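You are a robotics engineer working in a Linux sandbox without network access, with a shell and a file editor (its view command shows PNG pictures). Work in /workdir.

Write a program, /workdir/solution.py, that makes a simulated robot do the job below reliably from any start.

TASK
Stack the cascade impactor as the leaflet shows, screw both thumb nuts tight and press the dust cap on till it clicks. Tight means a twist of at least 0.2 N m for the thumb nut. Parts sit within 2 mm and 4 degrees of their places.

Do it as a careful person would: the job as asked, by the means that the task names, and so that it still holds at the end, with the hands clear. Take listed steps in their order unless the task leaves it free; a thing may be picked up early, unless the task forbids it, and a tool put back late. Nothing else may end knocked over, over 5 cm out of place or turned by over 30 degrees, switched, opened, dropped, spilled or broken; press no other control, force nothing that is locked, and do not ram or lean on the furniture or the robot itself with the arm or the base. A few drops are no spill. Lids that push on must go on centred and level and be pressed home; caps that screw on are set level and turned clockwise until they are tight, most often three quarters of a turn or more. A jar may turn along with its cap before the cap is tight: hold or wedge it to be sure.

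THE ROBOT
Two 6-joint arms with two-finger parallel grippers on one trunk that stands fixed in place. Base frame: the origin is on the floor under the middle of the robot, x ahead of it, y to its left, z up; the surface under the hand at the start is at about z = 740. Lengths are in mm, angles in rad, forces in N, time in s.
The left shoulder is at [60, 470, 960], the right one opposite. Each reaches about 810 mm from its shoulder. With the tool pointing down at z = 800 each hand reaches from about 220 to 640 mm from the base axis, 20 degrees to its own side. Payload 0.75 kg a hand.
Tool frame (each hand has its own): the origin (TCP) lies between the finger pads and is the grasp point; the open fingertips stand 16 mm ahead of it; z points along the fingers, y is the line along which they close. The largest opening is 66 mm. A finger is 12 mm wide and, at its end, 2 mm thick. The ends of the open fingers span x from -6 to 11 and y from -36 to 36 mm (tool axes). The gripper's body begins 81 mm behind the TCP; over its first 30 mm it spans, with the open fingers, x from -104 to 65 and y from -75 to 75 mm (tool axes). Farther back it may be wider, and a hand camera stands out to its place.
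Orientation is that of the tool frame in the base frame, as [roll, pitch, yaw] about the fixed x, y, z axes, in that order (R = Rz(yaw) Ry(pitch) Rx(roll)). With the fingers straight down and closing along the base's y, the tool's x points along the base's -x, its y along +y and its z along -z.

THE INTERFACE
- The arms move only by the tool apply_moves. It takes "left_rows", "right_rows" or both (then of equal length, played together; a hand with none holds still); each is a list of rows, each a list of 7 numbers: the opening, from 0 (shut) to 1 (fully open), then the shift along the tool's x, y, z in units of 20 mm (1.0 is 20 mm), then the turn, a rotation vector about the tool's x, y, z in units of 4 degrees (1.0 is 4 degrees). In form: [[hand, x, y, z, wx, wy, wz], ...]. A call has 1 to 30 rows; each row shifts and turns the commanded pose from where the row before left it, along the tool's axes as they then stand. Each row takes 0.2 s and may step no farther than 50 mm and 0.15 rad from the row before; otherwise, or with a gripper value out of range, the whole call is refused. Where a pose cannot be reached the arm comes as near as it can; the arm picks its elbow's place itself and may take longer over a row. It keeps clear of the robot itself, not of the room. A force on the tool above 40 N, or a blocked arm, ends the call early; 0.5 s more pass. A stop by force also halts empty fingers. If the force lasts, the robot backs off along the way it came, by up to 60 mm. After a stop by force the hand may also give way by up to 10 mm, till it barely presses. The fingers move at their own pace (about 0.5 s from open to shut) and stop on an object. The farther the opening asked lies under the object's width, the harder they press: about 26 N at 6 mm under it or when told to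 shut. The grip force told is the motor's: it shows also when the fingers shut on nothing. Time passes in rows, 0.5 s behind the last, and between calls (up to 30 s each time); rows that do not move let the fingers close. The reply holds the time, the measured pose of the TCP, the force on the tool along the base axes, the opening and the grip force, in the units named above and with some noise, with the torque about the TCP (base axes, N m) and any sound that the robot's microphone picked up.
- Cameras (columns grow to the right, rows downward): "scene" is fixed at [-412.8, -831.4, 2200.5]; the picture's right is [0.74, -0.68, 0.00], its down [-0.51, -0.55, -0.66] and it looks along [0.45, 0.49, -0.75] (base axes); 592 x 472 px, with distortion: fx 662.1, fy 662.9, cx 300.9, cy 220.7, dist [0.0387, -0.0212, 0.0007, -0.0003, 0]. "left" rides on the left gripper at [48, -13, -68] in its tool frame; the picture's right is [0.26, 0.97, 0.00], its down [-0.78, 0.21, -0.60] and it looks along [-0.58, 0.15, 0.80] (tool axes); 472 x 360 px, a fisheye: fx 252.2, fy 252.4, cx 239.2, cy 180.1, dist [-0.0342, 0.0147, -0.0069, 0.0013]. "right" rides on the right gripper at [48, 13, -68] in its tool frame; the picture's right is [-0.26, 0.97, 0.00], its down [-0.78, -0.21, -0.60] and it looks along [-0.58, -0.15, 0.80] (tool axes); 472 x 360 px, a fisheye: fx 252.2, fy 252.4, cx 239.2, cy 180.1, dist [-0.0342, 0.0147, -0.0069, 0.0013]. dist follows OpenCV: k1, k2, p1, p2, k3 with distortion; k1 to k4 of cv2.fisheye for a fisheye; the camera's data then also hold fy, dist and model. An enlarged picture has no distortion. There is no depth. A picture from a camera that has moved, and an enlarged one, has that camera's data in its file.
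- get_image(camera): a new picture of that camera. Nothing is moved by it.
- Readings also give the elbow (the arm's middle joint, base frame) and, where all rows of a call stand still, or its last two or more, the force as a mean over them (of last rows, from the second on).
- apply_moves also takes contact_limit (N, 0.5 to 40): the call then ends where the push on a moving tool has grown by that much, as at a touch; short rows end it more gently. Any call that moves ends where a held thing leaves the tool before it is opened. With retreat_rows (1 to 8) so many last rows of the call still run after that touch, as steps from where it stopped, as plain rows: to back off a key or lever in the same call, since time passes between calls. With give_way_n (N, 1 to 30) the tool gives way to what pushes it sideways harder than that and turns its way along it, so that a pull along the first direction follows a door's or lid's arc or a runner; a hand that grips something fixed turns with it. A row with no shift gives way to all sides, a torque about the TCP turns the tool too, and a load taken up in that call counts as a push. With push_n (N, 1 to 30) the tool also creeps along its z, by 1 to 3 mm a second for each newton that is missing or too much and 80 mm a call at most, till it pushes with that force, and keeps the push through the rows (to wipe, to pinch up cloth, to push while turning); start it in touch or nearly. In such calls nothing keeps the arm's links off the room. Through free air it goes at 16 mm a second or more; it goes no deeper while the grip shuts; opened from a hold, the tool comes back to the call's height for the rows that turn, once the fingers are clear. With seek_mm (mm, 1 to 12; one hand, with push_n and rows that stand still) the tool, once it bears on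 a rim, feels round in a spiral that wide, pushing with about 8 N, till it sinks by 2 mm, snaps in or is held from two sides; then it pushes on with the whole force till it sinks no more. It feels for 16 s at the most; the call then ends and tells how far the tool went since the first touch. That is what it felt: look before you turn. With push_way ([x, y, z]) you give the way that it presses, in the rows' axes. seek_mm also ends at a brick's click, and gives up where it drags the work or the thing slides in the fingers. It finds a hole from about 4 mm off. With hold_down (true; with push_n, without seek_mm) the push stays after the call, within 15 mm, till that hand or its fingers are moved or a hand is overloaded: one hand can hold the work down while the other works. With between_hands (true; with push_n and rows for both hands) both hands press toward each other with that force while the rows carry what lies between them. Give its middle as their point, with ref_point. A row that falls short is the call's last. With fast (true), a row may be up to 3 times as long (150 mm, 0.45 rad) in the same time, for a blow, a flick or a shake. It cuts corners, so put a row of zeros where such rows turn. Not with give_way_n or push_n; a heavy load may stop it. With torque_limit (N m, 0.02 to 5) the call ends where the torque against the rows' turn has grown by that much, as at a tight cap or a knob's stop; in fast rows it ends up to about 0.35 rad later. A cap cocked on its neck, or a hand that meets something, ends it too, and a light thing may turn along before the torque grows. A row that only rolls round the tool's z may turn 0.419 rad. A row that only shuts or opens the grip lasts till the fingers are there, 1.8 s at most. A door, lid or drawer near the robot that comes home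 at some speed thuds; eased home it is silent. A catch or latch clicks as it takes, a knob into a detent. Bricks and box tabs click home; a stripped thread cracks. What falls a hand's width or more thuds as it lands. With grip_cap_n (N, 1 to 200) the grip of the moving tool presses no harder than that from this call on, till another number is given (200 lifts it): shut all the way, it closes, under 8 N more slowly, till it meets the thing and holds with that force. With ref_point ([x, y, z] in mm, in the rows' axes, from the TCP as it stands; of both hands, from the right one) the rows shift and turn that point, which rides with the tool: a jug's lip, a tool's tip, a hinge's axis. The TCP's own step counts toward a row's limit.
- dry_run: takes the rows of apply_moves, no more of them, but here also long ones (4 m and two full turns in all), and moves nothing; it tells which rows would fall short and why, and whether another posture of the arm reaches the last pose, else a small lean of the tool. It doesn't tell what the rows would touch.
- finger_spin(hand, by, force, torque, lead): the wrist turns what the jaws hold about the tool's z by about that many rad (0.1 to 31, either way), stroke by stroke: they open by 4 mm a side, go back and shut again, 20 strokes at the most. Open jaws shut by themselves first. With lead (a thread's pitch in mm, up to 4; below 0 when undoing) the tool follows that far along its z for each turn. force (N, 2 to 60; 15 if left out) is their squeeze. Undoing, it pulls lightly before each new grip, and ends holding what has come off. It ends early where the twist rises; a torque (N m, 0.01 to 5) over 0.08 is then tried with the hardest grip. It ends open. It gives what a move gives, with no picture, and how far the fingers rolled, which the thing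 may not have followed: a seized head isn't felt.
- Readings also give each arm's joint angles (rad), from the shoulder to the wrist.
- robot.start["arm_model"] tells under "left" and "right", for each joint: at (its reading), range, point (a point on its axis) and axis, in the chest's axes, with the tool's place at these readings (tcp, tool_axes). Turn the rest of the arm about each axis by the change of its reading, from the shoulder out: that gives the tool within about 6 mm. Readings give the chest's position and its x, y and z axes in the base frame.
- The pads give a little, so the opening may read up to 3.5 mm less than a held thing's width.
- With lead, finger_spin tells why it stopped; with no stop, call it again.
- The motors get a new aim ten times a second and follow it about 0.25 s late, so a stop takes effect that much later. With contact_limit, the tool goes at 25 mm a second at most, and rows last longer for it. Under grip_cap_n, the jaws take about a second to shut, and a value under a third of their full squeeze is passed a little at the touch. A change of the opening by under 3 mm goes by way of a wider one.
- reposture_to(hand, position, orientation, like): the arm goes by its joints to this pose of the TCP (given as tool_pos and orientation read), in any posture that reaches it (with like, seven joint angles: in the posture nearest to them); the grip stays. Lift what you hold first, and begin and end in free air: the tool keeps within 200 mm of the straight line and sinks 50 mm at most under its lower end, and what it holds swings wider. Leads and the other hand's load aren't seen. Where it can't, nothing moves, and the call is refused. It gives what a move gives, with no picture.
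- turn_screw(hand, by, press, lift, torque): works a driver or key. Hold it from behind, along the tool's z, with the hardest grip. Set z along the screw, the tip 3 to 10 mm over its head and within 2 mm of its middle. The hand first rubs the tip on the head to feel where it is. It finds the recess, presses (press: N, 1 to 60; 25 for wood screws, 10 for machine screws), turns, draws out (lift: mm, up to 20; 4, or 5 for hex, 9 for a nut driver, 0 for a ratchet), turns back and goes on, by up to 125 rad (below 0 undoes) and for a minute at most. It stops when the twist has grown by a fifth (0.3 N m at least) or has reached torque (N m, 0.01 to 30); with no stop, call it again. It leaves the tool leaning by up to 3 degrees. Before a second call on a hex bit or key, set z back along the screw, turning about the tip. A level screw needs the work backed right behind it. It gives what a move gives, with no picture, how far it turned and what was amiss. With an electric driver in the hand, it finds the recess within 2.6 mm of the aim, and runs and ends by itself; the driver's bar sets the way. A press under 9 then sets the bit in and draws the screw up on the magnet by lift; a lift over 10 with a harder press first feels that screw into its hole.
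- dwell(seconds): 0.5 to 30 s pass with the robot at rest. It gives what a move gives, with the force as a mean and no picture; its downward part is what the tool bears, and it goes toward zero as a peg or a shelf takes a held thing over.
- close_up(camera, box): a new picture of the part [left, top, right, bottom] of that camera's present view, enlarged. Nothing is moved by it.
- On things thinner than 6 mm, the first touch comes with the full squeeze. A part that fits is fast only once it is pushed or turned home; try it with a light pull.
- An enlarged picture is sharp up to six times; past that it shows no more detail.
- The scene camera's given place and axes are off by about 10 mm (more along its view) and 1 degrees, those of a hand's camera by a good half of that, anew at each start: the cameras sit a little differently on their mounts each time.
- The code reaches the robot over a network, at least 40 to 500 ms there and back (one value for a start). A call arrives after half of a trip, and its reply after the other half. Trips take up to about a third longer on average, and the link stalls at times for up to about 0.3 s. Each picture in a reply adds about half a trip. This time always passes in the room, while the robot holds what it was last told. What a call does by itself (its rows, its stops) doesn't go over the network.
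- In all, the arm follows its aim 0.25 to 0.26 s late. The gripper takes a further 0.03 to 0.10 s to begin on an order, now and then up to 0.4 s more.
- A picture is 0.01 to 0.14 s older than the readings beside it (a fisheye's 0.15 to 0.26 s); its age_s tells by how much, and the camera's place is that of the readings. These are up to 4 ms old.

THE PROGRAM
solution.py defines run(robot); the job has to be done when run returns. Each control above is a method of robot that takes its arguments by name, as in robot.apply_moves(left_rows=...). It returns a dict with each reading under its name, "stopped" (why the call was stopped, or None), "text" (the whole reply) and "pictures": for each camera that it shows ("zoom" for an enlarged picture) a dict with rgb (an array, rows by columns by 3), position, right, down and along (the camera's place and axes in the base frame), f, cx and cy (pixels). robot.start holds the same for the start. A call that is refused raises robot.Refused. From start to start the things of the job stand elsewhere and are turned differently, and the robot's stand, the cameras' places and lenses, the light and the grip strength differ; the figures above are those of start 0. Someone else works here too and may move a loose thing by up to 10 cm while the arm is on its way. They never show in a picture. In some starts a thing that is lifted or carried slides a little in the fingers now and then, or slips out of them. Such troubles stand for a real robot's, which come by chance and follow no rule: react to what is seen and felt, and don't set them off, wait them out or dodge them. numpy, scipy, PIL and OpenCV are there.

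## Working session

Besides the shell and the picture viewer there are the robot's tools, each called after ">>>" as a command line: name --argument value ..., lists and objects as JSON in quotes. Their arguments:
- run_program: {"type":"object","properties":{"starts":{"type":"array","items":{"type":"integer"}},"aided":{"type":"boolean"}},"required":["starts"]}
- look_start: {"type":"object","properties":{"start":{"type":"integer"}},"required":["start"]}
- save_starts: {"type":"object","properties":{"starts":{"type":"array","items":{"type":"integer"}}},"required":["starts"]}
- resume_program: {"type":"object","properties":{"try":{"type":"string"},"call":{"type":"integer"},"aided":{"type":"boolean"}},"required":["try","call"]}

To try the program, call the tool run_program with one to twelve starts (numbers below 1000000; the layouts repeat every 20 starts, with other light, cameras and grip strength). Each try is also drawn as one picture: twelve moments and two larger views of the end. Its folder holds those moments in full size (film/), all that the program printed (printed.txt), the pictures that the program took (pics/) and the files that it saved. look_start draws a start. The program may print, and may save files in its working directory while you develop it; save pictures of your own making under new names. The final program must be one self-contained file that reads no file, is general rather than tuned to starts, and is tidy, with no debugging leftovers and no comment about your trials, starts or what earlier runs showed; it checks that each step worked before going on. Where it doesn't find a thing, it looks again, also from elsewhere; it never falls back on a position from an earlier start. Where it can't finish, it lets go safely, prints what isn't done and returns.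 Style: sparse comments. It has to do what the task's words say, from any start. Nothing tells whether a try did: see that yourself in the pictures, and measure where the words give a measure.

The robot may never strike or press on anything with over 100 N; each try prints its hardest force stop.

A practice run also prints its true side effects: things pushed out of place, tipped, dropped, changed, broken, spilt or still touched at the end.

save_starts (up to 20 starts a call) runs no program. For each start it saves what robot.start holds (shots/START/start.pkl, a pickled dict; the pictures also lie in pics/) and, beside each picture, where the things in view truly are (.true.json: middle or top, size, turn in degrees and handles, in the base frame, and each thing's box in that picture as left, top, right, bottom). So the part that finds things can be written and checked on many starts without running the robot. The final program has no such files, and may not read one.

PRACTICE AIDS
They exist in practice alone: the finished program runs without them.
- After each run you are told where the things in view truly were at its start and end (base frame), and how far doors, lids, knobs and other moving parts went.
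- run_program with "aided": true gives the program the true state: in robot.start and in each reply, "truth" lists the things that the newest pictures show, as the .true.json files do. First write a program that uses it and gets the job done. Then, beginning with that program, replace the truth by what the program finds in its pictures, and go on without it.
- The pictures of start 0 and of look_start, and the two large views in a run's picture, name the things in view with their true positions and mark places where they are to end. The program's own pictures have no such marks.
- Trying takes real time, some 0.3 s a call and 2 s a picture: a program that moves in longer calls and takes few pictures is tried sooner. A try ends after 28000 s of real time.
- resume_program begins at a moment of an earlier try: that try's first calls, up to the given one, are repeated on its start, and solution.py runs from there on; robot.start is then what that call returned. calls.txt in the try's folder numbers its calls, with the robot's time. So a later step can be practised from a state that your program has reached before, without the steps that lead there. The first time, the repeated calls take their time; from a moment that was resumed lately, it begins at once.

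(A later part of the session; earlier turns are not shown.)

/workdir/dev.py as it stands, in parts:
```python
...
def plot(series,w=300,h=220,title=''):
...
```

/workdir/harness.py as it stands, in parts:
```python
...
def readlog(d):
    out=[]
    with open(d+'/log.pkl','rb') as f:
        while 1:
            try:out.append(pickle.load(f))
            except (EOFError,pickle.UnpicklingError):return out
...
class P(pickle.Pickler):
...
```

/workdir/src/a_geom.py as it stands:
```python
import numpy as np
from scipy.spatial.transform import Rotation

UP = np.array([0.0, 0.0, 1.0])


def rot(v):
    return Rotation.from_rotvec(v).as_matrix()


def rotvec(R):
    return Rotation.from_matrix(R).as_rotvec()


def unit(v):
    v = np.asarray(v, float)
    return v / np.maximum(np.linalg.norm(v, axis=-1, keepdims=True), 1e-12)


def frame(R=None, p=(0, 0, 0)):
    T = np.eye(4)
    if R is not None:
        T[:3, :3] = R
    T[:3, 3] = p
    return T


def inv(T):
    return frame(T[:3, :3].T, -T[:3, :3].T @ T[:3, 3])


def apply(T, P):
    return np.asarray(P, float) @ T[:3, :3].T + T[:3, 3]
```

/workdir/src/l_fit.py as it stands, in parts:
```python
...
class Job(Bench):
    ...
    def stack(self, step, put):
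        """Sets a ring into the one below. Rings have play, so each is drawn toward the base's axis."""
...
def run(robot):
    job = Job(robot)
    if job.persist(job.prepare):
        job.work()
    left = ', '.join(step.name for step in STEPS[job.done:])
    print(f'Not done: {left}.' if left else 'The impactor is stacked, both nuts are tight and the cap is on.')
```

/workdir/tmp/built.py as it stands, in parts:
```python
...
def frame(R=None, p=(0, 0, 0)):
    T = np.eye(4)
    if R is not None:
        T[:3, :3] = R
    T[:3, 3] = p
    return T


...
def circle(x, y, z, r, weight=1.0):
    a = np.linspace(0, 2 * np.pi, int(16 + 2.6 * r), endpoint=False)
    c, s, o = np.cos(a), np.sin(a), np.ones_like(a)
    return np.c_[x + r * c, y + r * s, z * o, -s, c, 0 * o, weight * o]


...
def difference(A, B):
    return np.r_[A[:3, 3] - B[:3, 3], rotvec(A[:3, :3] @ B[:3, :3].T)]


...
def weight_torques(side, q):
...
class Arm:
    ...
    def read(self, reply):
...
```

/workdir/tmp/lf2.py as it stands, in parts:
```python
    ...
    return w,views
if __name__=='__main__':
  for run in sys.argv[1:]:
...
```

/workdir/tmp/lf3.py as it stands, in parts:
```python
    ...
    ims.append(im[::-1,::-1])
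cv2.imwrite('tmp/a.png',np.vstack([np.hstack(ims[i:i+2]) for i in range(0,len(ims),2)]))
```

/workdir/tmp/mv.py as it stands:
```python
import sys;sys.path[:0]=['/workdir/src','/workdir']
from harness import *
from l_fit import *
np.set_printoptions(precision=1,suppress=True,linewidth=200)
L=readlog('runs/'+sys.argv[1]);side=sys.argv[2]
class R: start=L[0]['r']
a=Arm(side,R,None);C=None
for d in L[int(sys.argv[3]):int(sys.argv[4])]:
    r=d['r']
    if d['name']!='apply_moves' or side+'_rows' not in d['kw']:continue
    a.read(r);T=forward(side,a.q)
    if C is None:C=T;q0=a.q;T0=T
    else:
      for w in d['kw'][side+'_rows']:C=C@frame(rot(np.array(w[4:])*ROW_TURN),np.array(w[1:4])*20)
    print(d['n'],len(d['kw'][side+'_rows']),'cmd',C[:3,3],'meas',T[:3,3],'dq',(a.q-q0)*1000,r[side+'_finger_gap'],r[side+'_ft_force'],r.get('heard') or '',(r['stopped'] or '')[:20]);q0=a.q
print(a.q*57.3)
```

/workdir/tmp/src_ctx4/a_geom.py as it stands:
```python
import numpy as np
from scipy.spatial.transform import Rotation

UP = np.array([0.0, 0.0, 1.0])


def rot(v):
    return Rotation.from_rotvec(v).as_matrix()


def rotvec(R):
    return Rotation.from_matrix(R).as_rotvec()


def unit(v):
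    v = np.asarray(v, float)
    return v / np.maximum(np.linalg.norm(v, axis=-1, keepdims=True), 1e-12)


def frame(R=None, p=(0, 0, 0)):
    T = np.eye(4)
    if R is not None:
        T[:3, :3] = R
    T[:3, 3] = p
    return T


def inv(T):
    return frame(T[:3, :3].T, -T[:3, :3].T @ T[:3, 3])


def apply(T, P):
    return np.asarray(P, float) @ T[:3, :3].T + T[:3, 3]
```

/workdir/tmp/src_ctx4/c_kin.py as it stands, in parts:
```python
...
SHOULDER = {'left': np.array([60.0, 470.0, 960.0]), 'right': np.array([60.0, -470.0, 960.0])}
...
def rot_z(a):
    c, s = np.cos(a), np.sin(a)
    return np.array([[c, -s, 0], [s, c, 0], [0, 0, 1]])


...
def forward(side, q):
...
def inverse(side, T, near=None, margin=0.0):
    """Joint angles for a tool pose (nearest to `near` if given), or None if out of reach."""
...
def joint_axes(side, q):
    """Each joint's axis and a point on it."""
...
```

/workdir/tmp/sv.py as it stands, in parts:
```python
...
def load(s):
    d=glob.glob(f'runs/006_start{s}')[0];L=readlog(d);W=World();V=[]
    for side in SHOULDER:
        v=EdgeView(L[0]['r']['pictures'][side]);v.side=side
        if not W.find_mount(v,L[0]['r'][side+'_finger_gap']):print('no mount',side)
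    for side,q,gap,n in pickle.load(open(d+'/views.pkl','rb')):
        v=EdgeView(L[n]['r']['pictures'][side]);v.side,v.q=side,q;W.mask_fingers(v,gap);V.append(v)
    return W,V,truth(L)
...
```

```bash
cd /workdir; export OMP_NUM_THREADS=1; for k in 3 7 19; do grep "SETBACK\|screw" runs/024_start$k/out.txt | cut -c1-100; done; python - <<'E'
import re,subprocess
for k in (3,7,19):
    side=None
    lines=open(f'runs/024_start{k}/out.txt').read().split('\n')
    for i,l in enumerate(lines):
        if ' screw ' in l or ' == ' in l:side='left' if 'left' in l else 'right'
        if 'SETBACK the fingers missed' in l or 'SETBACK the base' in l:
            n=int(l.split()[0]);print('-----',k,l);print('\n'.join(x[:110] for x in lines[i-7:i] if 'look' not in x))
            print(subprocess.run(f'python tmp/mv.py 024_start{k} {side} {n-9} {n+1}',shell=True,capture_output=True,text=True).stdout)
E
```

```text
394 screw right [   0.  -247.5 -397.5]
585 screw right [  10.  -247.5 -367.5]
767 SETBACK the fingers missed the thumb nut
801 screw right [  10.  -232.5 -382.5]
347 screw left [  10. -345. -465.]
519 SETBACK the fingers missed the thumb nut
553 screw left [  10. -345. -465.]
578 SETBACK the base is not where it was
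611 screw left [  10. -345. -465.]
689 screw left [   0. -330. -480.]
32 SETBACK the filter holder is not where it was
363 screw right [  10. -240. -390.]
527 SETBACK the fingers missed the thumb nut
560 screw right [  10. -240. -390.]
625 screw left [  20.  -352.5 -472.5]
844 SETBACK the dust cap is not where it was
----- 3 767 SETBACK the fingers missed the thumb nut
754 turned [-1.9 -2.6  1.2] [22.  6.  1.]
755 turned [3.2 3.7 5.7] [-13.  29.   2.]
756 turned [1.9 1.6 6.2] [-26.  15.   6.]
757 turned [-1.9 -2.  -2.9] [  2. -11.  23.]
760 load [0.88, 0.89, 0.82] [-0.1  0.7  0.4 -0.1  1.8  0. ] 36.0
760 nut [-0.8 -0.1 -0.2] [-3.5  2.5 -7.2] [-0.5  9.6 -1.4  2.   2.1  0.3]
758 2 cmd [433.4 -45.  939.2] meas [433.4 -45.  939.2] dq [0. 0. 0. 0. 0. 0.] 36.0 [-2.6, -3.2, -1.2]  
759 17 cmd [429.9 -44.4 937.7] meas [432.3 -45.8 940.3] dq [  -92.9    71.6  -138.9   267.    139.4 -1798.3] 36.0 [-5.5, -4.9, -0.8]  
762 5 cmd [429.8 -44.2 936.5] meas [432.5 -45.2 934.1] dq [  0.1   6.8   8.2   1.2 -11.6  -4.9] 36.0 [4.7, 3.7, 1.4]  
763 5 cmd [429.8 -44.3 937.7] meas [433.7 -45.3 935.7] dq [-0.1  0.3 -6.1 -4.4  2.1 -0.2] 36.0 [0.3, 1.8, -1.2]  
764 5 cmd [429.5 -44.4 938.4] meas [432.7 -46.1 933. ] dq [-0.5 -0.1  9.2  2.2 -2.5  0.3] 36.0 [1.9, 0.9, -1.2]  
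765 1 cmd [429.6 -44.3 938.4] meas [433.3 -46.  933.2] dq [ 0.6 -1.5  1.8 -3.6 -4.1 49.3] 36.0 [6.0, 6.5, 1.8]  
766 1 cmd [429.7 -44.3 938.4] meas [433.5 -47.2 928.1] dq [  0.4  -6.   27.6  -6.  -23.2  51.7] 36.0 [8.2, 7.7, 0.2]  
767 2 cmd [429.7 -44.3 938.4] meas [433.1 -48.4 928.1] dq [-1.2 -0.6  1.1  0.5  4.9 30.5] 29.2 [0.5, 1.5, 0.3]  
[ 46.1  44.6  46.5   6.9  86.2 -63.9]

----- 7 519 SETBACK the fingers missed the thumb nut
503 load [0.83, 0.79, 0.85] [ 0.7 -0.1  0.2  0.6  1.4 -0.1] 36.4
503 nut [-0.6 -0.3  0.2] [ 3.4  2.  -6.8] [-0.1  0.1  2.8 -0.5 -2.3 -1.4]
509 turned [-2.2  1.8  0.8] [  2. -14.  23.]
512 load [0.83, 0.83, 0.84] [ 0.8  0.  -0.3  0.2  1.3 -0. ] 35.9
512 nut [-0.8 -0.2  0.3] [ 3.6  2.1 -6.7] [ 0.   4.   3.1 -0.1 -3.1 -2.1]
510 2 cmd [473.2  58.4 945.9] meas [473.2  58.4 945.9] dq [0. 0. 0. 0. 0. 0.] 35.9 [-1.7, 2.8, -0.3]  
511 8 cmd [473.1  59.5 946.1] meas [472.4  58.7 944.2] dq [ -23.6   76.3 -135.6   65.6  132.7 -533.4] 35.9 [-4.4, 4.5, -1.2]  
514 5 cmd [473.3  59.6 945.7] meas [471.5  59.4 938.1] dq [ -0.4   1.1  17.8   0.3 -10.9  -0.9] 35.9 [0.4, 1.3, -1.5]  
515 5 cmd [473.3  59.7 945.3] meas [472.3  58.3 945. ] dq [  0.2  -1.7 -19.2  -1.6  11.1   2.2] 35.9 [-5.8, 6.3, -1.9]  
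516 5 cmd [473.3  59.8 944.6] meas [472.5  59.9 936.7] dq [  2.4   1.7  23.8  -0.7 -17.4   0.8] 35.9 [-0.7, 0.7, -1.1]  
517 1 cmd [473.3  59.6 944.7] meas [472.3  59.7 936.3] dq [-0.4 -0.6  2.5 -0.2 -2.3 44.2] 35.9 [6.0, -7.1, 0.9]  
518 1 cmd [473.3  59.5 944.7] meas [472.4  58.1 933.7] dq [  0.3  -0.8  10.   -5.7 -15.9  54.1] 35.9 [6.6, -6.5, 1.0]  
519 2 cmd [473.3  59.5 944.7] meas [471.4  58.7 933.7] dq [-0.3 -3.1  5.4 -0.8  0.8 32.6] 30.4 [-1.0, 1.2, 0.4]  
[-48.4  45.7  43.9   9.9  83.3 -50.1]

----- 7 578 SETBACK the base is not where it was
561 turned [ 5.5 -6.2  3.8] [ 2. 14. 28.]
564 load [0.85, 0.87, 0.83] [ 1.1  0.1 -0.1 -0.1  1.1  0. ] 35.7
564 nut [-1.  -0.2  0. ] [-0.5 -0.5 -7. ] [-0.1 -2.4  2.4 -0.2 -2.4 -2.4]
575 wring [ 0.  2. -2. 18. 40. 43.]
578 BASE NOT SEEN
569 1 cmd [474.3  58.8 936.3] meas [474.3  58.8 936.3] dq [0. 0. 0. 0. 0. 0.] 35.7 [7.6, -9.2, 0.8]  
570 1 cmd [474.3  58.7 936.3] meas [473.6  58.  934.8] dq [ -0.5  -4.   12.3  -3.6 -11.9  55.1] 35.7 [9.3, -10.3, 1.2]  
571 2 cmd [474.3  58.7 936.3] meas [471.9  57.6 934.6] dq [ 0.5  1.4 -3.5 -9.5  7.3 38.2] 26.0 [4.4, -4.7, -0.6]  
572 1 cmd [474.3  58.5 936.3] meas [471.8  57.5 934.7] dq [  0.2 -12.7  24.   -0.9 -21.7  11.1] 25.8 [2.4, -4.1, 0.1]  
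573 1 cmd [474.4  58.4 936.3] meas [471.5  57.5 934.7] dq [ 0.7 -4.   7.2 -3.1 -5.7 37. ] 25.7 [3.5, -5.3, -0.4]  
574 1 cmd [474.4  58.3 936.3] meas [471.8  57.6 934.6] dq [  2.9  -5.9  11.1  -6.9 -11.3  34.3] 25.7 [4.5, -6.9, 1.5]  
575 1 cmd [474.4  58.2 936.3] meas [472.5  57.6 934.6] dq [  4.7  -4.4   7.6 -11.2 -10.1  48. ] 25.7 [5.4, -6.9, 1.5]  
576 2 cmd [474.4  58.2 936.3] meas [472.9  57.6 934.9] dq [-0.1 -3.2  5.5  2.  -6.5 43.2] 35.5 [5.0, -5.3, -0.2]  
577 7 cmd [474.3  58.9 936.3] meas [474.7  59.1 945.9] dq [  -8.9   30.3  -90.9   36.7   84.8 -311.3] 35.5 [1.2, -1.5, 0.5]  
[-48.3  46.   41.1  10.4  85.4 -57.4]

----- 19 527 SETBACK the fingers missed the thumb nut
501 load [0.79, 0.78, 0.77] [ 0.7  0.3  0.4  0.3  0.1 -0.1] 36.6
501 nut [ 0.1 -0.7 -0.1] [ 0.1 -3.4 -7.1] [-1.1  1.5  2.4  0.2 -2.4 -2.1]
517 wring [-1.  4. 34. 26. 21. 20. 23. 21. 22. 15. 16. 15. 21. 22.]
520 load [0.77, 0.77, 0.74] [ 0.5  0.3  0.5  0.7  0.2 -0.1] 36.3
520 nut [-0.  -0.5 -0.7] [ 0.7 -3.4 -7.7] [-1.1  1.5  2.4  0.2 -2.4 -2.1]
518 2 cmd [439.9 -59.7 935.3] meas [439.9 -59.7 935.3] dq [0. 0. 0. 0. 0. 0.] 36.3 [5.7, 5.4, 0.2]  
519 10 cmd [438.4 -59.5 936.1] meas [438.3 -60.1 939.8] dq [ -23.9   89.7 -175.    68.6  187.2 -746.1] 36.3 [5.2, 4.5, 1.1]  
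522 5 cmd [438.8 -59.6 935.9] meas [438.3 -59.5 941.7] dq [ 1.  -0.3 -5.7 -0.7  3.4  4.2] 36.3 [-0.4, -0.6, -1.3]  
523 5 cmd [438.8 -59.7 935.4] meas [437.8 -59.3 943.4] dq [ 0.2 -1.4 -2.9  1.9  4.1 -5.9] 36.3 [0.8, -0.2, 0.9]  
524 5 cmd [438.9 -59.8 934.8] meas [438.  -60.4 939.5] dq [-1.3  0.9 11.1 -1.  -7.7 -5.6] 36.3 [-2.4, -2.0, -1.7]  
525 1 cmd [439.  -59.7 934.8] meas [438.1 -60.7 934.1] dq [ -0.3  -2.3  22.2  -0.2 -21.4  49.6] 36.3 [7.5, 6.7, 0.0]  
526 1 cmd [439.1 -59.7 934.7] meas [438.1 -60.6 932. ] dq [  0.1  -3.8  14.1   0.3 -14.3  51.9] 36.3 [8.0, 6.7, 0.9]  
527 2 cmd [439.1 -59.7 934.7] meas [438.2 -61.  931.9] dq [-0.1 -2.6  5.  -1.4 -3.8 33.9] 30.8 [7.5, 7.6, 0.4]  
[ 43.2  42.7  49.6  11.4  85.2 -67.9]
```

```bash
cd /workdir; export OMP_NUM_THREADS=1; cat src/c_kin.py
cat > tmp/jd.py <<'E'
# joint-level log: per call (side, aims per row, q after, tau, load?, time)
import sys,glob;sys.path[:0]=['/workdir/src','/workdir']
from harness import *
from l_fit import *
for run in sys.argv[1:]:
    L=readlog('runs/'+run)
    class R: start=L[0]['r']
    out=[]
    for side in SHOULDER:
        a=Arm(side,R,None);C=None
        for d in L[1:]:
            r=d['r'];kw=d['kw']
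            if d['name']=='reposture_to' and kw['hand']==side:
                C=frame(Rotation.from_euler('xyz',kw['orientation']).as_matrix(),kw['position']);aim=np.array(kw['like'])[[0,1,3,4,5,6]]*a.signs;aims=[aim]
            elif d['name']=='apply_moves' and side+'_rows' in kw and C is not None:
                aims=[]
                for w in kw[side+'_rows']:
                    C=C@frame(rot(np.array(w[4:])*ROW_TURN),np.array(w[1:4])*20)
                    n=inverse(side,C,aim,-0.2);aim=aim if n is None else n;aims.append(aim)
            else:continue
            q0=a.q;a.read(r)
            if r['stopped']:C=None;continue
            ax,pt=joint_axes(side,a.q);p=forward(side,a.q)[:3,3]
            tau=((np.cross(p-pt,a.force)/1000+a.torque)*ax).sum(1)
            out.append(dict(n=d['n'],side=side,name=d['name'],aims=np.array(aims),q0=q0,q=a.q,tau=tau,w=weight_torques(side,a.q),gap=a.gap,t=r['time_s'],grip=r[side+'_finger_force']))
    pickle.dump(out,open(f'tmp/jd_{run}.pkl','wb'))
E
(python tmp/jd.py 024_start10 024_start11 024_start13 024_start14 024_start15 024_start18  & python tmp/jd.py 024_start19 024_start2 024_start3 024_start5 024_start7; wait)
cat > tmp/jd2.py <<'E'
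import pickle,glob,numpy as np,matplotlib;matplotlib.use('Agg');import matplotlib.pyplot as P
fig,ax=P.subplots(4,5,figsize=(20,13))
for i,run in enumerate(['024_start14','024_start7']):
  D=pickle.load(open(f'tmp/jd_{run}.pkl','rb'))
  for side,c in (('left','b'),('right','r')):
    E=[d for d in D if d['side']==side]
    for j in range(5):
        w=np.array([d['w'][j] for d in E]);e=np.array([d['q'][j]-d['aims'][-1][j] for d in E])*1e3;t=np.array([d['tau'][j] for d in E])
        A=np.c_[t,w,w*0+1];x=np.linalg.lstsq(A,e,rcond=None)[0];print(run,side,j,x.round(2),np.std(e-A@x).round(2))
        ax[2*i,j].plot(t,e-x[1]*w,c+'.',ms=3);ax[2*i+1,j].plot(w if j else [d['n'] for d in E],t,c+'.',ms=3)
P.tight_layout();P.savefig('tmp/a.png',dpi=70)
E
python tmp/jd2.py
```

```text
from a_geom import *

UPPER_ARM, FOREARM, HAND_LENGTH = np.array([59.5, 0.0, 300.0]), 300.0, 199.8
Q_LOW = np.array([-3.05, -1.81, 0.035, -3.05, -1.83, -3.05])
Q_HIGH = np.array([3.05, 1.22, 3.10, 3.05, 2.19, 3.05])
SHOULDER = {'left': np.array([60.0, 470.0, 960.0]), 'right': np.array([60.0, -470.0, 960.0])}


def rot_y(a):
    c, s = np.cos(a), np.sin(a)
    return np.array([[c, 0, s], [0, 1, 0], [-s, 0, c]])


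def rot_z(a):
    c, s = np.cos(a), np.sin(a)
    return np.array([[c, -s, 0], [s, c, 0], [0, 0, 1]])


def leaning(heading, lean):
    """Tool axes with the fingers pointing `lean` off straight down, toward `heading`."""
    return rot_z(heading) @ rot_y(np.pi - lean)


def forward(side, q):
    R = rot_z(q[0]) @ rot_y(q[1])
    elbow = SHOULDER[side] + R @ UPPER_ARM
    R = R @ rot_y(q[2])
    wrist = elbow + FOREARM * R[:, 2]
    R = R @ rot_z(q[3]) @ rot_y(q[4]) @ rot_z(q[5])
    return frame(R, wrist + HAND_LENGTH * R[:, 2])


def elbow_of(side, q):
    return SHOULDER[side] + rot_z(q[0]) @ rot_y(q[1]) @ UPPER_ARM


def inverse(side, T, near=None, margin=0.0):
    """Joint angles for a tool pose (nearest to `near` if given), or None if out of reach."""
    w = T[:3, 3] - HAND_LENGTH * T[:3, 2] - SHOULDER[side]
    d, upper = np.linalg.norm(w), np.linalg.norm(UPPER_ARM)
    if not 120 < d < upper + FOREARM - 0.5 - 100 * margin:
        return None
    line = np.arctan2(np.hypot(w[0], w[1]), w[2])
    q0 = np.arctan2(w[1], w[0])
    q1 = line - np.arccos((upper**2 + d**2 - FOREARM**2) / (2 * upper * d)) - np.arctan2(UPPER_ARM[0], UPPER_ARM[2])
    pitch = line + np.arccos((FOREARM**2 + d**2 - upper**2) / (2 * FOREARM * d))
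    M = (rot_z(q0) @ rot_y(pitch)).T @ T[:3, :3]
    q = np.array([q0, q1, pitch - q1, np.arctan2(M[1, 2], M[0, 2]),
                  np.arccos(np.clip(M[2, 2], -1, 1)), np.arctan2(M[2, 1], -M[2, 0])])
    options = [q]
    if near is not None:
        options.append(q * [1, 1, 1, 1, -1, 1] - np.pi * np.sign(q) * [0, 0, 0, 1, 0, 1])
        options = [min(options, key=lambda o: np.abs(o - near).sum())]
    q = options[0]
    return q if np.all(q > Q_LOW + margin) and np.all(q < Q_HIGH - margin) else None


def joint_axes(side, q):
    """Each joint's axis and a point on it."""
    R = rot_z(q[0]) @ rot_y(q[1] + q[2])
    elbow = elbow_of(side, q)
    wrist = elbow + FOREARM * R[:, 2]
    W = R @ rot_z(q[3]) @ rot_y(q[4])
    return (np.array([UP, R[:, 1], R[:, 1], R[:, 2], W[:, 1], W[:, 2]]),
            np.array([SHOULDER[side], SHOULDER[side], elbow, wrist, wrist, wrist]))Traceback (most recent call last):
  File "/workdir/tmp/jd2.py", line 1, in <module>
    import pickle,glob,numpy as np,matplotlib;matplotlib.use('Agg');import matplotlib.pyplot as P
    ^^^^^^^^^^^^^^^^^^^^^^^^^^^^^^^^^^^^^^^^^
ModuleNotFoundError: No module named 'matplotlib'
```

View /workdir/tmp/a.png

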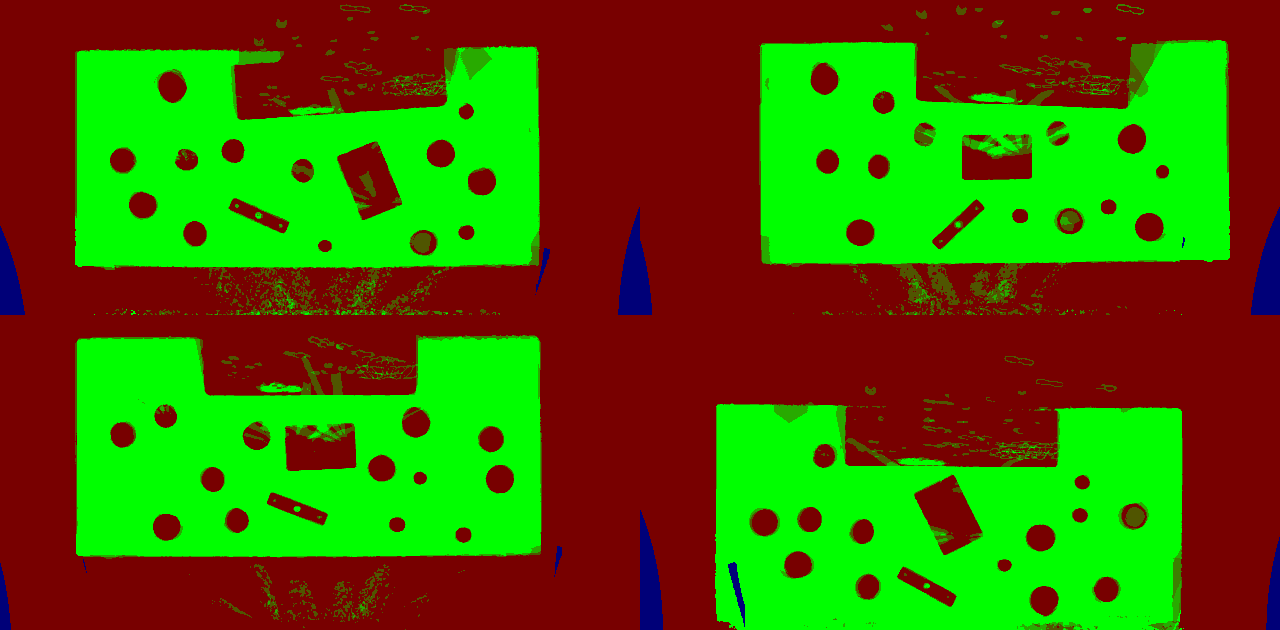

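```bash
cd /workdir; export OMP_NUM_THREADS=1; cat > plt.py <<'E'
import numpy as np,cv2
def panel(series,title,W=300,H=220):
    im=np.full((H,W,3),255,np.uint8);X=np.concatenate([s[0] for s in series]);Y=np.concatenate([s[1] for s in series])
    x0,x1=np.percentile(X,[0.2,99.8]);y0,y1=np.percentile(Y,[0.3,99.7]);x1+=1e-6
    f=lambda x,y:(int((x-x0)/(x1-x0)*(W-10)+5),int(H-5-(y-y0)/(y1-y0)*(H-25)))
    cv2.line(im,f(x0,0),f(x1,0),(180,)*3);cv2.line(im,f(0,y0),f(0,y1),(180,)*3)
    for (x,y),c in zip(series,[(255,0,0),(0,0,255),(0,150,0),(0,0,0),(200,0,200),(0,150,200)]*3):
        for p in zip(x,y):cv2.circle(im,f(*p),1,c,-1)
    cv2.putText(im,f'{title} x {x0:.1f}..{x1:.1f} y {y0:.1f}..{y1:.1f}',(3,12),0,0.38,(0,0,0));cv2.rectangle(im,(0,0),(W-1,H-1),(0,0,0));return im
def sheet(ps,cols):
    ps=ps+[ps[0]*0]*(-len(ps)%cols);cv2.imwrite('/workdir/tmp/a.png',np.vstack([np.hstack(ps[i:i+cols]) for i in range(0,len(ps),cols)]))
E
cat > tmp/jd2.py <<'E'
import sys;sys.path[:0]=['/workdir']
import pickle,glob;from plt import *
ps=[]
for i,run in enumerate(['024_start14','024_start7']):
  D=pickle.load(open(f'tmp/jd_{run}.pkl','rb'));a=[];b=[]
  for j in (0,1,2,4):
    s1=[];s2=[]
    for side in ('left','right'):
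        E=[d for d in D if d['side']==side]
        w=np.array([d['w'][j] for d in E]);e=np.array([d['q'][j]-d['aims'][-1][j] for d in E])*1e3;t=np.array([d['tau'][j] for d in E])
        A=np.c_[t,w,w*0+1];x=np.linalg.lstsq(A,e,rcond=None)[0];print(run,side,j,x.round(2),np.std(e-A@x).round(2))
        s1.append((t,e-x[1]*w));s2.append((w if j else np.array([d['n'] for d in E]),t))
    a.append(panel(s1,f'j{j} e~tau'));b.append(panel(s2,f'j{j} tau~w'))
  ps+=a+b
sheet(ps,4)
E
python tmp/jd2.py
```

```text
024_start14 left 0 [ 0.22  0.   -0.22] 1.62
024_start14 right 0 [ 0.77  0.   -0.29] 1.98
024_start14 left 1 [-0.86  2.32  1.12] 4.89
024_start14 right 1 [-1.17  1.61  4.96] 4.98
024_start14 left 2 [ 2.    3.33 -1.83] 5.05
024_start14 right 2 [ 0.85  3.   -1.69] 5.69
024_start14 left 4 [ 0.86  5.94 -0.59] 3.69
024_start14 right 4 [ 1.19  3.33 -0.05] 4.26
024_start7 left 0 [ 1.27  0.   -0.12] 1.53
024_start7 right 0 [ 0.48  0.   -0.54] 1.89
024_start7 left 1 [0.13 2.51 1.14] 4.91
024_start7 right 1 [ 0.41  2.63 -0.59] 4.44
024_start7 left 2 [ 0.48  2.88 -1.48] 6.46
024_start7 right 2 [2.64 2.14 0.93] 5.36
024_start7 left 4 [1.38 4.72 0.17] 4.83
024_start7 right 4 [1.28 6.12 0.64] 3.5
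```

View /workdir/tmp/a.png

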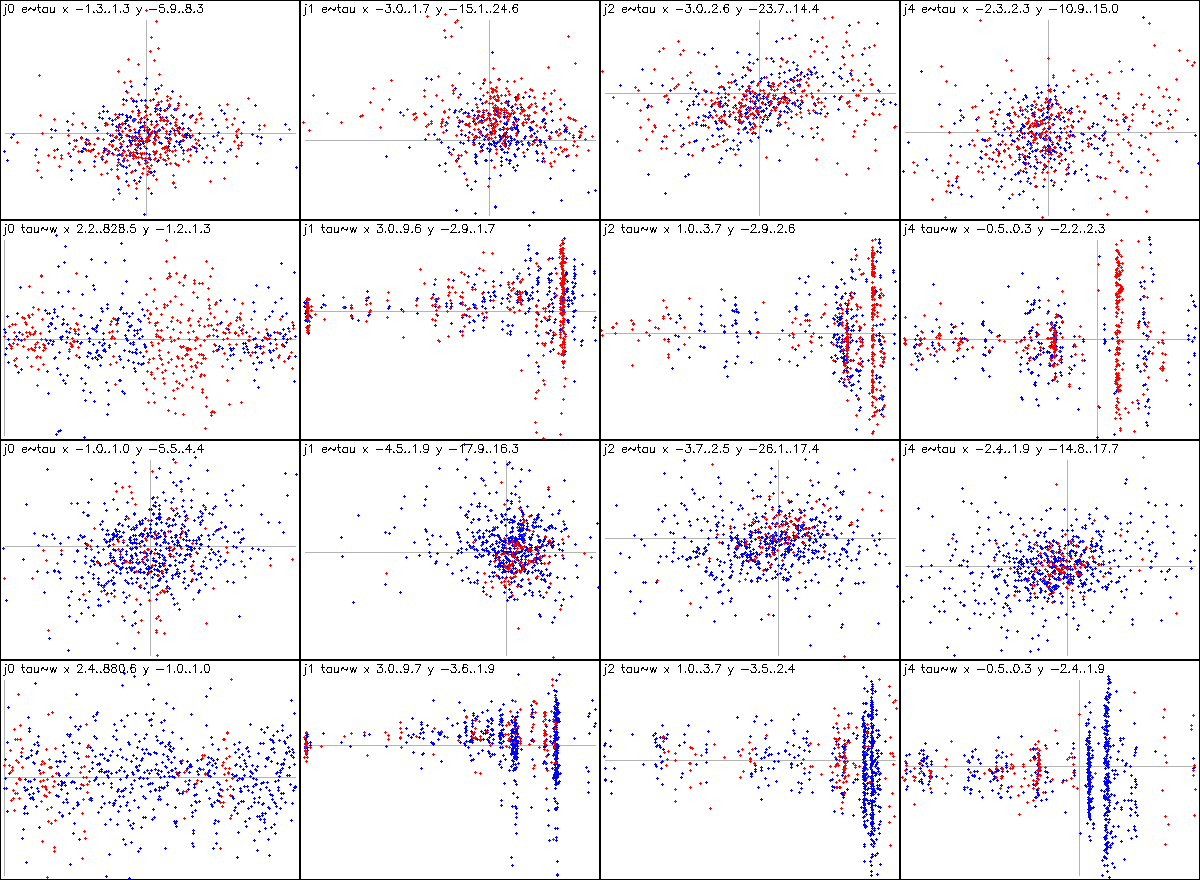

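```bash
cd /workdir; export OMP_NUM_THREADS=1; cat > tmp/jd3.py <<'E'
import sys;sys.path[:0]=['/workdir']
import pickle,glob;from plt import *
from scipy.optimize import least_squares
np.set_printoptions(precision=1,suppress=True,linewidth=200)
C=np.array([3,2.7,2.6,15,15,30]);F0=np.array([2,3.75,2.8,1,1.8,1]);F1=np.array([0,1,1,0,0,0]);S0=np.array([0,1.75,0,0,0,0])
def pack(E):
    A=np.array([np.vstack([d['aims'][:1].repeat(30-len(d['aims']),0),d['aims']]) for d in E])*1e3
    return A,*[np.array([d[k] for d in E])*s for k,s in (('q0',1e3),('q',1e3),('w',1))]
def sim(A,q0,w,j,p):
    q=q0[:,j].copy();s=C[j]*w[:,j]+S0[j]+p[0];f=np.abs(F0[j]+F1[j]*w[:,j]+p[1])
    for k in range(30):q=np.clip(q,A[:,k,j]+s-f,A[:,k,j]+s+f)
    return q
if __name__=='__main__':
  ps=[]
  for f in sorted(glob.glob('tmp/jd_*')):
    D=pickle.load(open(f,'rb'))
    for side in ('left','right'):
        E=[d for d in D if d['side']==side and d['name']=='apply_moves']
        if len(E)<120:continue
        A,q0,q,w=pack(E);o=[]
        for j in range(6):
            r=least_squares(lambda p:sim(A,q0,w,j,p)-q[:,j],[0.1,0.1],loss='soft_l1',diff_step=None)
            o.append(f'{r.x[0]:4.1f} {r.x[1]:4.1f} ({1.48*np.median(abs(r.fun)):.1f})')
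            if ('start7' in f and side=='left' or 'start14' in f and side=='right' or 'start3' in f and side=='right') and j in (0,1,2,4):
                k=abs(q-q0)[:,j]<30;ps.append(panel([((sim(A,q0,w,j,r.x)-q0[:,j])[k],(q-q0)[k,j])],f'j{j} moved~pred'))
        print(f[11:-4],side[0],len(E),' | '.join(o))
  sheet(ps,4)
E
python tmp/jd3.py
```

```text
start10 l 157 -0.1  0.8 (0.8) | -2.2  4.5 (2.1) | -1.5  1.4 (3.3) |  0.5  1.2 (3.1) |  1.6  1.4 (3.4) |  0.6  0.3 (4.4)
start10 r 435  0.4  0.0 (0.9) | -2.3  3.4 (2.1) | -0.5  0.3 (3.1) | -0.2  0.9 (1.9) |  0.7  1.2 (3.6) | -1.0  1.9 (3.0)
start11 l 198  0.1  0.3 (1.2) | -2.6  2.6 (2.5) | -1.3  0.9 (4.5) |  1.5  1.2 (1.9) |  2.0  2.0 (3.8) |  0.6  0.5 (3.1)
start11 r 216 -0.1  1.5 (1.2) | -2.4  2.3 (1.8) | -1.1  0.7 (2.5) | -0.7  1.7 (2.6) |  1.1  0.8 (3.1) |  0.2  0.7 (2.8)
start13 l 192 -0.0  0.4 (1.0) | -1.7  3.3 (1.9) | -0.8  1.2 (2.7) |  0.4  0.9 (2.5) |  2.1  1.0 (2.7) | -0.1  1.6 (3.8)
start13 r 312 -0.0  0.9 (1.0) | -3.4  2.7 (2.9) | -0.4  0.5 (3.9) | -0.7  0.8 (1.9) |  0.7  0.4 (3.4) | -0.0  2.5 (2.9)
start14 l 256 -0.2  0.9 (0.9) | -2.4  3.9 (2.7) |  0.4  2.5 (3.1) |  0.2  0.0 (2.2) |  0.3  2.9 (3.1) |  0.4  0.6 (2.9)
start14 r 308 -0.5  1.4 (1.0) | -3.2  2.9 (2.2) | -0.1  2.3 (3.2) | -0.3  1.6 (2.2) |  1.0  0.9 (3.9) | -0.1  1.3 (2.9)
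start15 l 341  0.4  0.7 (1.1) | -3.4  3.6 (2.8) | -0.4  1.4 (4.9) |  1.5  2.0 (2.0) |  0.7  1.6 (4.2) |  0.0  1.2 (3.1)
start15 r 305  0.2  0.6 (0.8) | -2.7  3.8 (1.9) | -0.4  0.3 (3.5) | -1.0  0.7 (2.1) |  0.3  1.3 (3.9) | -0.4  2.0 (2.9)
start18 l 426 -0.0  0.6 (1.1) | -4.8  2.0 (2.5) |  1.0  0.4 (5.3) |  0.8  1.7 (2.9) | -1.5  1.9 (4.8) |  0.2  1.5 (4.3)
start18 r 336 -0.7  1.3 (1.0) | -3.0  3.2 (2.2) | -0.8  0.3 (4.3) |  1.0  1.8 (2.6) |  0.3  0.8 (4.4) | -0.1  1.1 (3.9)
start19 l 338  0.5  0.5 (1.3) | -3.9  3.2 (2.3) |  0.4  0.6 (3.6) |  0.8  1.7 (2.3) |  0.9  1.5 (3.5) | -0.1  3.6 (2.9)
start19 r 334 -0.1  1.0 (1.0) | -2.4  3.8 (2.2) | -0.5  0.1 (3.3) | -0.1  1.2 (2.3) |  0.8  0.7 (3.7) | -0.6  2.7 (2.9)
start2 l 515  0.6  0.5 (1.2) | -2.3  3.3 (1.8) | -0.4  1.7 (3.2) |  0.0  0.6 (2.2) |  1.1  0.7 (4.1) | -0.5  3.0 (3.8)
start3 r 558  0.3  0.8 (1.0) | -3.5  2.9 (2.1) | -0.4 -0.6 (3.2) | -0.4  1.0 (2.4) |  0.5  1.5 (3.5) | -1.0  1.9 (2.7)
start5 l 268  0.4  0.2 (1.5) | -5.9  0.1 (3.9) | -0.5  1.3 (4.6) |  1.4  0.5 (3.0) |  1.1  1.2 (4.3) | -0.7  1.1 (4.2)
start5 r 391  0.1  0.4 (0.9) | -2.9  4.8 (2.3) | -0.4  0.7 (4.5) | -0.0  1.2 (2.1) | -0.5  1.0 (4.5) | -0.2  1.5 (2.5)
start7 l 519  0.0 -0.2 (1.1) | -2.0  3.6 (2.3) | -0.6 -0.6 (4.4) |  0.9  0.9 (1.8) |  0.3  1.8 (4.1) | -0.6  2.2 (2.8)
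start7 r 124 -0.6  1.1 (1.3) | -2.4  3.3 (2.9) |  0.3  2.9 (3.0) | -0.4  0.3 (2.9) |  2.1  1.0 (3.2) |  0.1  0.1 (3.8)
```

View /workdir/tmp/a.png

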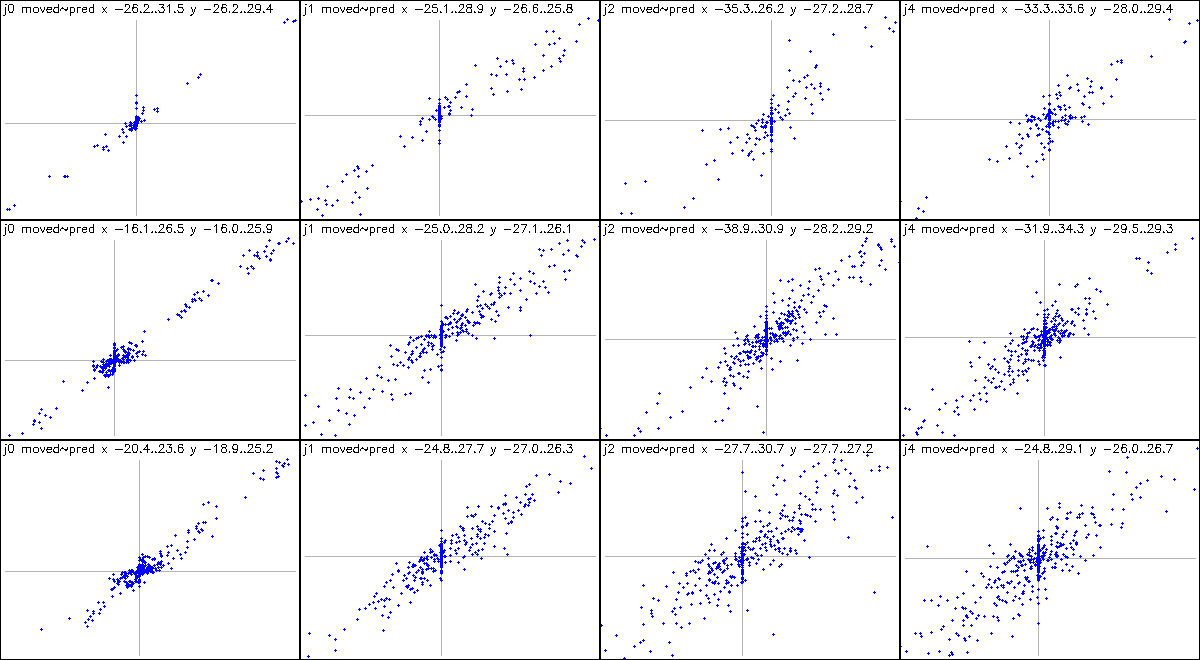

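```bash
cd /workdir; export OMP_NUM_THREADS=1; cat > tmp/jd4.py <<'E'
import sys;sys.path[:0]=['/workdir','/workdir/tmp','/workdir/src']
from jd3 import *
from c_kin import *
np.set_printoptions(precision=2,suppress=True,linewidth=200)
E=[]
for f in sorted(glob.glob('tmp/jd_*')):
    D=pickle.load(open(f,'rb'))
    for a,b in zip(D,D[1:]):
        b['prev']=a['aims'][-1];b['run']=f;b['since']=0 if a['name']!='apply_moves' else a.get('since',0)+len(a['aims'])
    E+=[d for d in D[1:] if d['name']=='apply_moves']
A,q0,q,w=pack(E);prev=np.array([d['prev'] for d in E])*1e3;nrow=np.array([len(d['aims']) for d in E])
def sim2(j,p):
    x=q0[:,j].copy();s=p[0]+p[1]*w[:,j];f=np.abs(p[2]+p[3]*np.abs(w[:,j]))
    for k in range(30):x=np.clip(x,A[:,k,j]+s-f,A[:,k,j]+s+f)
    return x
R=[];R0=[]
for j in range(6):
    p0=[S0[j],C[j],F0[j],F1[j]]
    r=least_squares(lambda p:sim2(j,p)-q[:,j],np.array(p0)+0.01,loss='soft_l1');R.append(-r.fun);R0.append(q[:,j]-sim2(j,p0))
    stuck=(sim2(j,r.x)==q0[:,j]);da=(A[:,-1,j]-prev[:,j]);off=A[:,-1,j]+r.x[0]+r.x[1]*w[:,j]-q0[:,j]
    ex=np.array([a[np.abs(a-a[-1]).argmax()]-a[-1] for a in A[:,:,j]])
    print(j,r.x,'res',(1.48*np.median(abs(r.fun))).round(2),'old',(1.48*np.median(abs(R0[-1]))).round(2),'stuck',stuck.sum(),(1.48*np.median(abs(r.fun[stuck]))).round(2),np.linalg.lstsq(np.c_[da,off,ex][stuck],(q-q0)[stuck,j],rcond=None)[0])
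R=np.array(R).T;R0=np.array(R0).T
still=np.abs(A-prev[:,None]).max((1,2))<0.01
print('still',still.sum(),1.48*np.median(abs((q-q0)[still]),0))
print(np.corrcoef(np.clip(R,-12,12).T))
def tcp(R):
    o=[]
    for d,r in zip(E,R):
        v=difference(forward(d['side'],d['q']),forward(d['side'],d['q']-r/1e3));Z=rot_z(d['q'][0]).T;o.append(np.r_[Z@v[:3],Z@v[3:]*1e3])
    return np.array(o)
T,T0=tcp(R),tcp(R0)
for nm,k in (('all',nrow>0),('still',still),('settle',nrow==5),('1row',nrow==1),('long',nrow>9),('straight',(nrow==5)&(q[:,2]<900)),('bent',(nrow==5)&(q[:,2]>1100))):
    print(nm,k.sum(),1.48*np.median(abs(T[k]),0),'old',1.48*np.median(abs(T0[k]),0))
s=np.array([d['since'] for d in E])
for lo,hi in ((0,1),(1,20),(20,50),(50,100),(100,200),(200,900)):
    k=(s>=lo)&(s<hi)&~still;print(lo,k.sum(),1.48*np.median(abs(T[k]),0))
k=(~still[1:])&(~still[:-1]);print('lag1',[np.corrcoef(np.clip(R[1:,j],-12,12)[k],np.clip(R[:-1,j],-12,12)[k])[0,1].round(2) for j in range(6)])
E
python tmp/jd4.py
```

```text
0 [ 0.07 -0.57  2.68  0.01] res 1.07 old 1.21 stuck 2400 0.53 [0.3  0.19 0.14]
1 [2.5  2.25 3.26 1.49] res 2.24 old 4.26 stuck 2169 1.13 [0.07 0.16 0.06]
2 [0.06 2.47 5.33 0.42] res 3.79 old 3.89 stuck 1514 1.98 [0.11 0.2  0.22]
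3 [ 0.2  13.14  2.11  1.17] res 2.31 old 2.43 stuck 1652 1.46 [0.23 0.4  0.02]
4 [0.1  6.11 2.38 1.2 ] res 3.39 old 4.17 stuck 905 2.19 [0.16 0.28 0.07]
5 [-0.27 29.83  2.86  0.01] res 3.24 old 3.4 stuck 1161 1.51 [-0.02  0.48  0.17]
still 1172 [0.48 0.98 2.06 1.78 2.48 1.72]
[[ 1.   -0.07  0.02  0.04  0.04  0.01]
 [-0.07  1.   -0.47 -0.04  0.34  0.15]
 [ 0.02 -0.47  1.   -0.02 -0.72 -0.03]
 [ 0.04 -0.04 -0.02  1.    0.01 -0.45]
 [ 0.04  0.34 -0.72  0.01  1.   -0.01]
 [ 0.01  0.15 -0.03 -0.45 -0.01  1.  ]]Traceback (most recent call last):
  File "/workdir/tmp/jd4.py", line 32, in <module>
    T,T0=tcp(R),tcp(R0)
         ~~~^^^
  File "/workdir/tmp/jd4.py", line 30, in tcp
    v=difference(forward(d['side'],d['q']),forward(d['side'],d['q']-r/1e3));Z=rot_z(d['q'][0]).T;o.append(np.r_[Z@v[:3],Z@v[3:]*1e3])
      ^^^^^^^^^^
NameError: name 'difference' is not defined
```

```bash
cd /workdir; export OMP_NUM_THREADS=1; sed -i 's/from c_kin import \*/from g_world import */' tmp/jd4.py; python tmp/jd4.py | tail -14; cat > tmp/jd5.py <<'E'
import sys,glob;sys.path[:0]=['/workdir/src','/workdir']
from harness import *
from l_fit import *
np.set_printoptions(precision=2,suppress=True,linewidth=200)
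L=readlog('runs/024_start14')
class R: start=L[0]['r']
for side,lo,hi in (('left',500,508),('right',586,594)):
  a=Arm(side,R,None)
  for d in L[lo:hi]:
    r=d['r']
    if side+'_tool_pos' not in r:print(d['name'],list(r));continue
    a.read(r);print(d['name'][:6],r[side+'_tool_pos'],r[side+'_orientation'],r[side+'_joint angles'],(a.q-np.array(r[side+'_joint angles'])[[0,1,3,4,5,6]]*a.signs)*1e3)
E
python tmp/jd5.py
```

```text
all 6730 [0.63 0.57 1.03 2.02 3.25 2.7 ] old [0.73 0.68 2.42 2.27 4.66 2.88]
still 1172 [0.35 0.3  0.3  1.47 2.07 1.87] old [0.44 0.39 0.39 1.71 2.42 2.26]
settle 1975 [0.67 0.6  1.3  1.95 3.65 2.59] old [0.77 0.78 3.05 2.27 5.39 2.9 ]
1row 370 [ 0.6   1.12  2.1   3.06  5.65 33.21] old [ 0.65  1.34  2.21  3.14  6.19 35.29]
long 2435 [0.73 0.71 1.06 2.23 3.22 2.76] old [0.84 0.75 3.04 2.44 4.93 2.79]
straight 802 [0.59 0.6  1.65 1.73 3.35 2.63] old [0.67 0.75 3.3  1.71 6.12 2.93]
bent 746 [0.77 0.5  0.87 2.04 3.69 2.36] old [0.87 0.72 2.73 3.07 4.25 2.75]
0 614 [0.61 0.58 0.98 1.78 2.91 2.44]
1 1197 [0.62 0.83 1.6  2.18 3.95 3.46]
20 1518 [0.69 0.73 1.07 2.3  3.41 2.96]
50 979 [0.8  0.55 1.12 2.14 3.39 2.62]
100 1158 [0.82 0.57 1.45 2.25 4.06 2.82]
200 92 [0.89 0.7  2.19 1.53 4.3  2.62]
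lag1 [np.float64(0.46), np.float64(0.36), np.float64(0.16), np.float64(0.17), np.float64(0.13), np.float64(0.42)]
apply_ [300.5, 420.9, 1011.0] [3.141, -0.203, 2.543] [0.257, -0.232, 0.0, 2.002, -0.068, 1.566, -0.337] [ 0.13 -0.28 -1.16  0.17 -1.59 -2.2 ]
apply_ [300.5, 420.9, 1011.0] [3.141, -0.203, 2.543] [0.257, -0.232, 0.0, 2.002, -0.068, 1.566, -0.337] [ 0.13 -0.28 -1.16  0.17 -1.59 -2.2 ]
apply_ [300.5, 420.9, 1011.0] [3.141, -0.203, 2.543] [0.257, -0.232, 0.0, 2.002, -0.068, 1.566, -0.337] [ 0.13 -0.28 -1.16  0.17 -1.59 -2.2 ]
apply_ [300.5, 420.9, 1011.0] [3.141, -0.203, 2.543] [0.257, -0.232, 0.0, 2.002, -0.068, 1.566, -0.337] [ 0.13 -0.28 -1.16  0.17 -1.59 -2.2 ]
get_image ['stopped', 'text', 'taken', 'truth', 'pictures']
repost [300.5, 420.9, 1011.0] [3.141, -0.203, 2.543] [0.257, -0.232, 0.0, 2.002, -0.068, 1.566, -0.337] [ 0.13 -0.28 -1.16  0.17 -1.59 -2.2 ]
apply_ [300.5, 420.9, 1011.0] [3.141, -0.203, 2.543] [0.257, -0.232, 0.0, 2.002, -0.068, 1.566, -0.337] [ 0.13 -0.28 -1.16  0.17 -1.59 -2.2 ]
apply_ [300.5, 420.9, 1011.0] [3.141, -0.203, 2.543] [0.257, -0.232, 0.0, 2.002, -0.068, 1.566, -0.337] [ 0.13 -0.28 -1.16  0.17 -1.59 -2.2 ]
apply_ [431.5, -24.6, 939.1] [3.08, 0.328, -1.255] [0.766, 0.82, 0.0, 0.728, 0.321, 1.508, -1.138] [ 0.46 -1.48  3.13  1.47 -1.89  0.58]
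get_image ['stopped', 'text', 'taken', 'truth', 'pictures']
repost [431.6, -24.4, 939.4] [3.08, 0.328, -1.255] [0.768, 0.82, 0.0, 0.726, 0.321, 1.508, -1.138] [-1.41 -0.08  1.52  1.41  0.16  1.41]
apply_ [429.5, -22.0, 940.2] [3.077, 0.33, -1.25] [0.771, 0.827, 0.0, 0.712, 0.325, 1.52, -1.136] [ 0.07 -1.39  2.76  0.4  -3.1   0.87]
apply_ [431.0, -21.7, 938.7] [3.077, 0.328, -1.252] [0.771, 0.834, 0.0, 0.702, 0.321, 1.52, -1.133] [-0.74  0.12  1.41  2.45  0.07  0.12]
apply_ [431.5, -22.2, 938.1] [3.079, 0.327, -1.251] [0.77, 0.834, 0.0, 0.705, 0.321, 1.518, -1.134] [-0.43 -1.36  2.9   0.89 -1.64 -1.28]
apply_ [431.9, -22.4, 930.2] [3.065, 0.324, -1.309] [0.77, 0.829, 0.0, 0.744, 0.321, 1.484, -1.091] [-0.72 -1.89  0.55  0.34 -1.53  0.7 ]
apply_ [432.6, -23.0, 930.1] [3.07, 0.323, -1.361] [0.771, 0.805, 0.0, 0.787, 0.312, 1.443, -1.044] [-0.38 -1.57  1.6   1.81 -0.42 -1.3 ]
```

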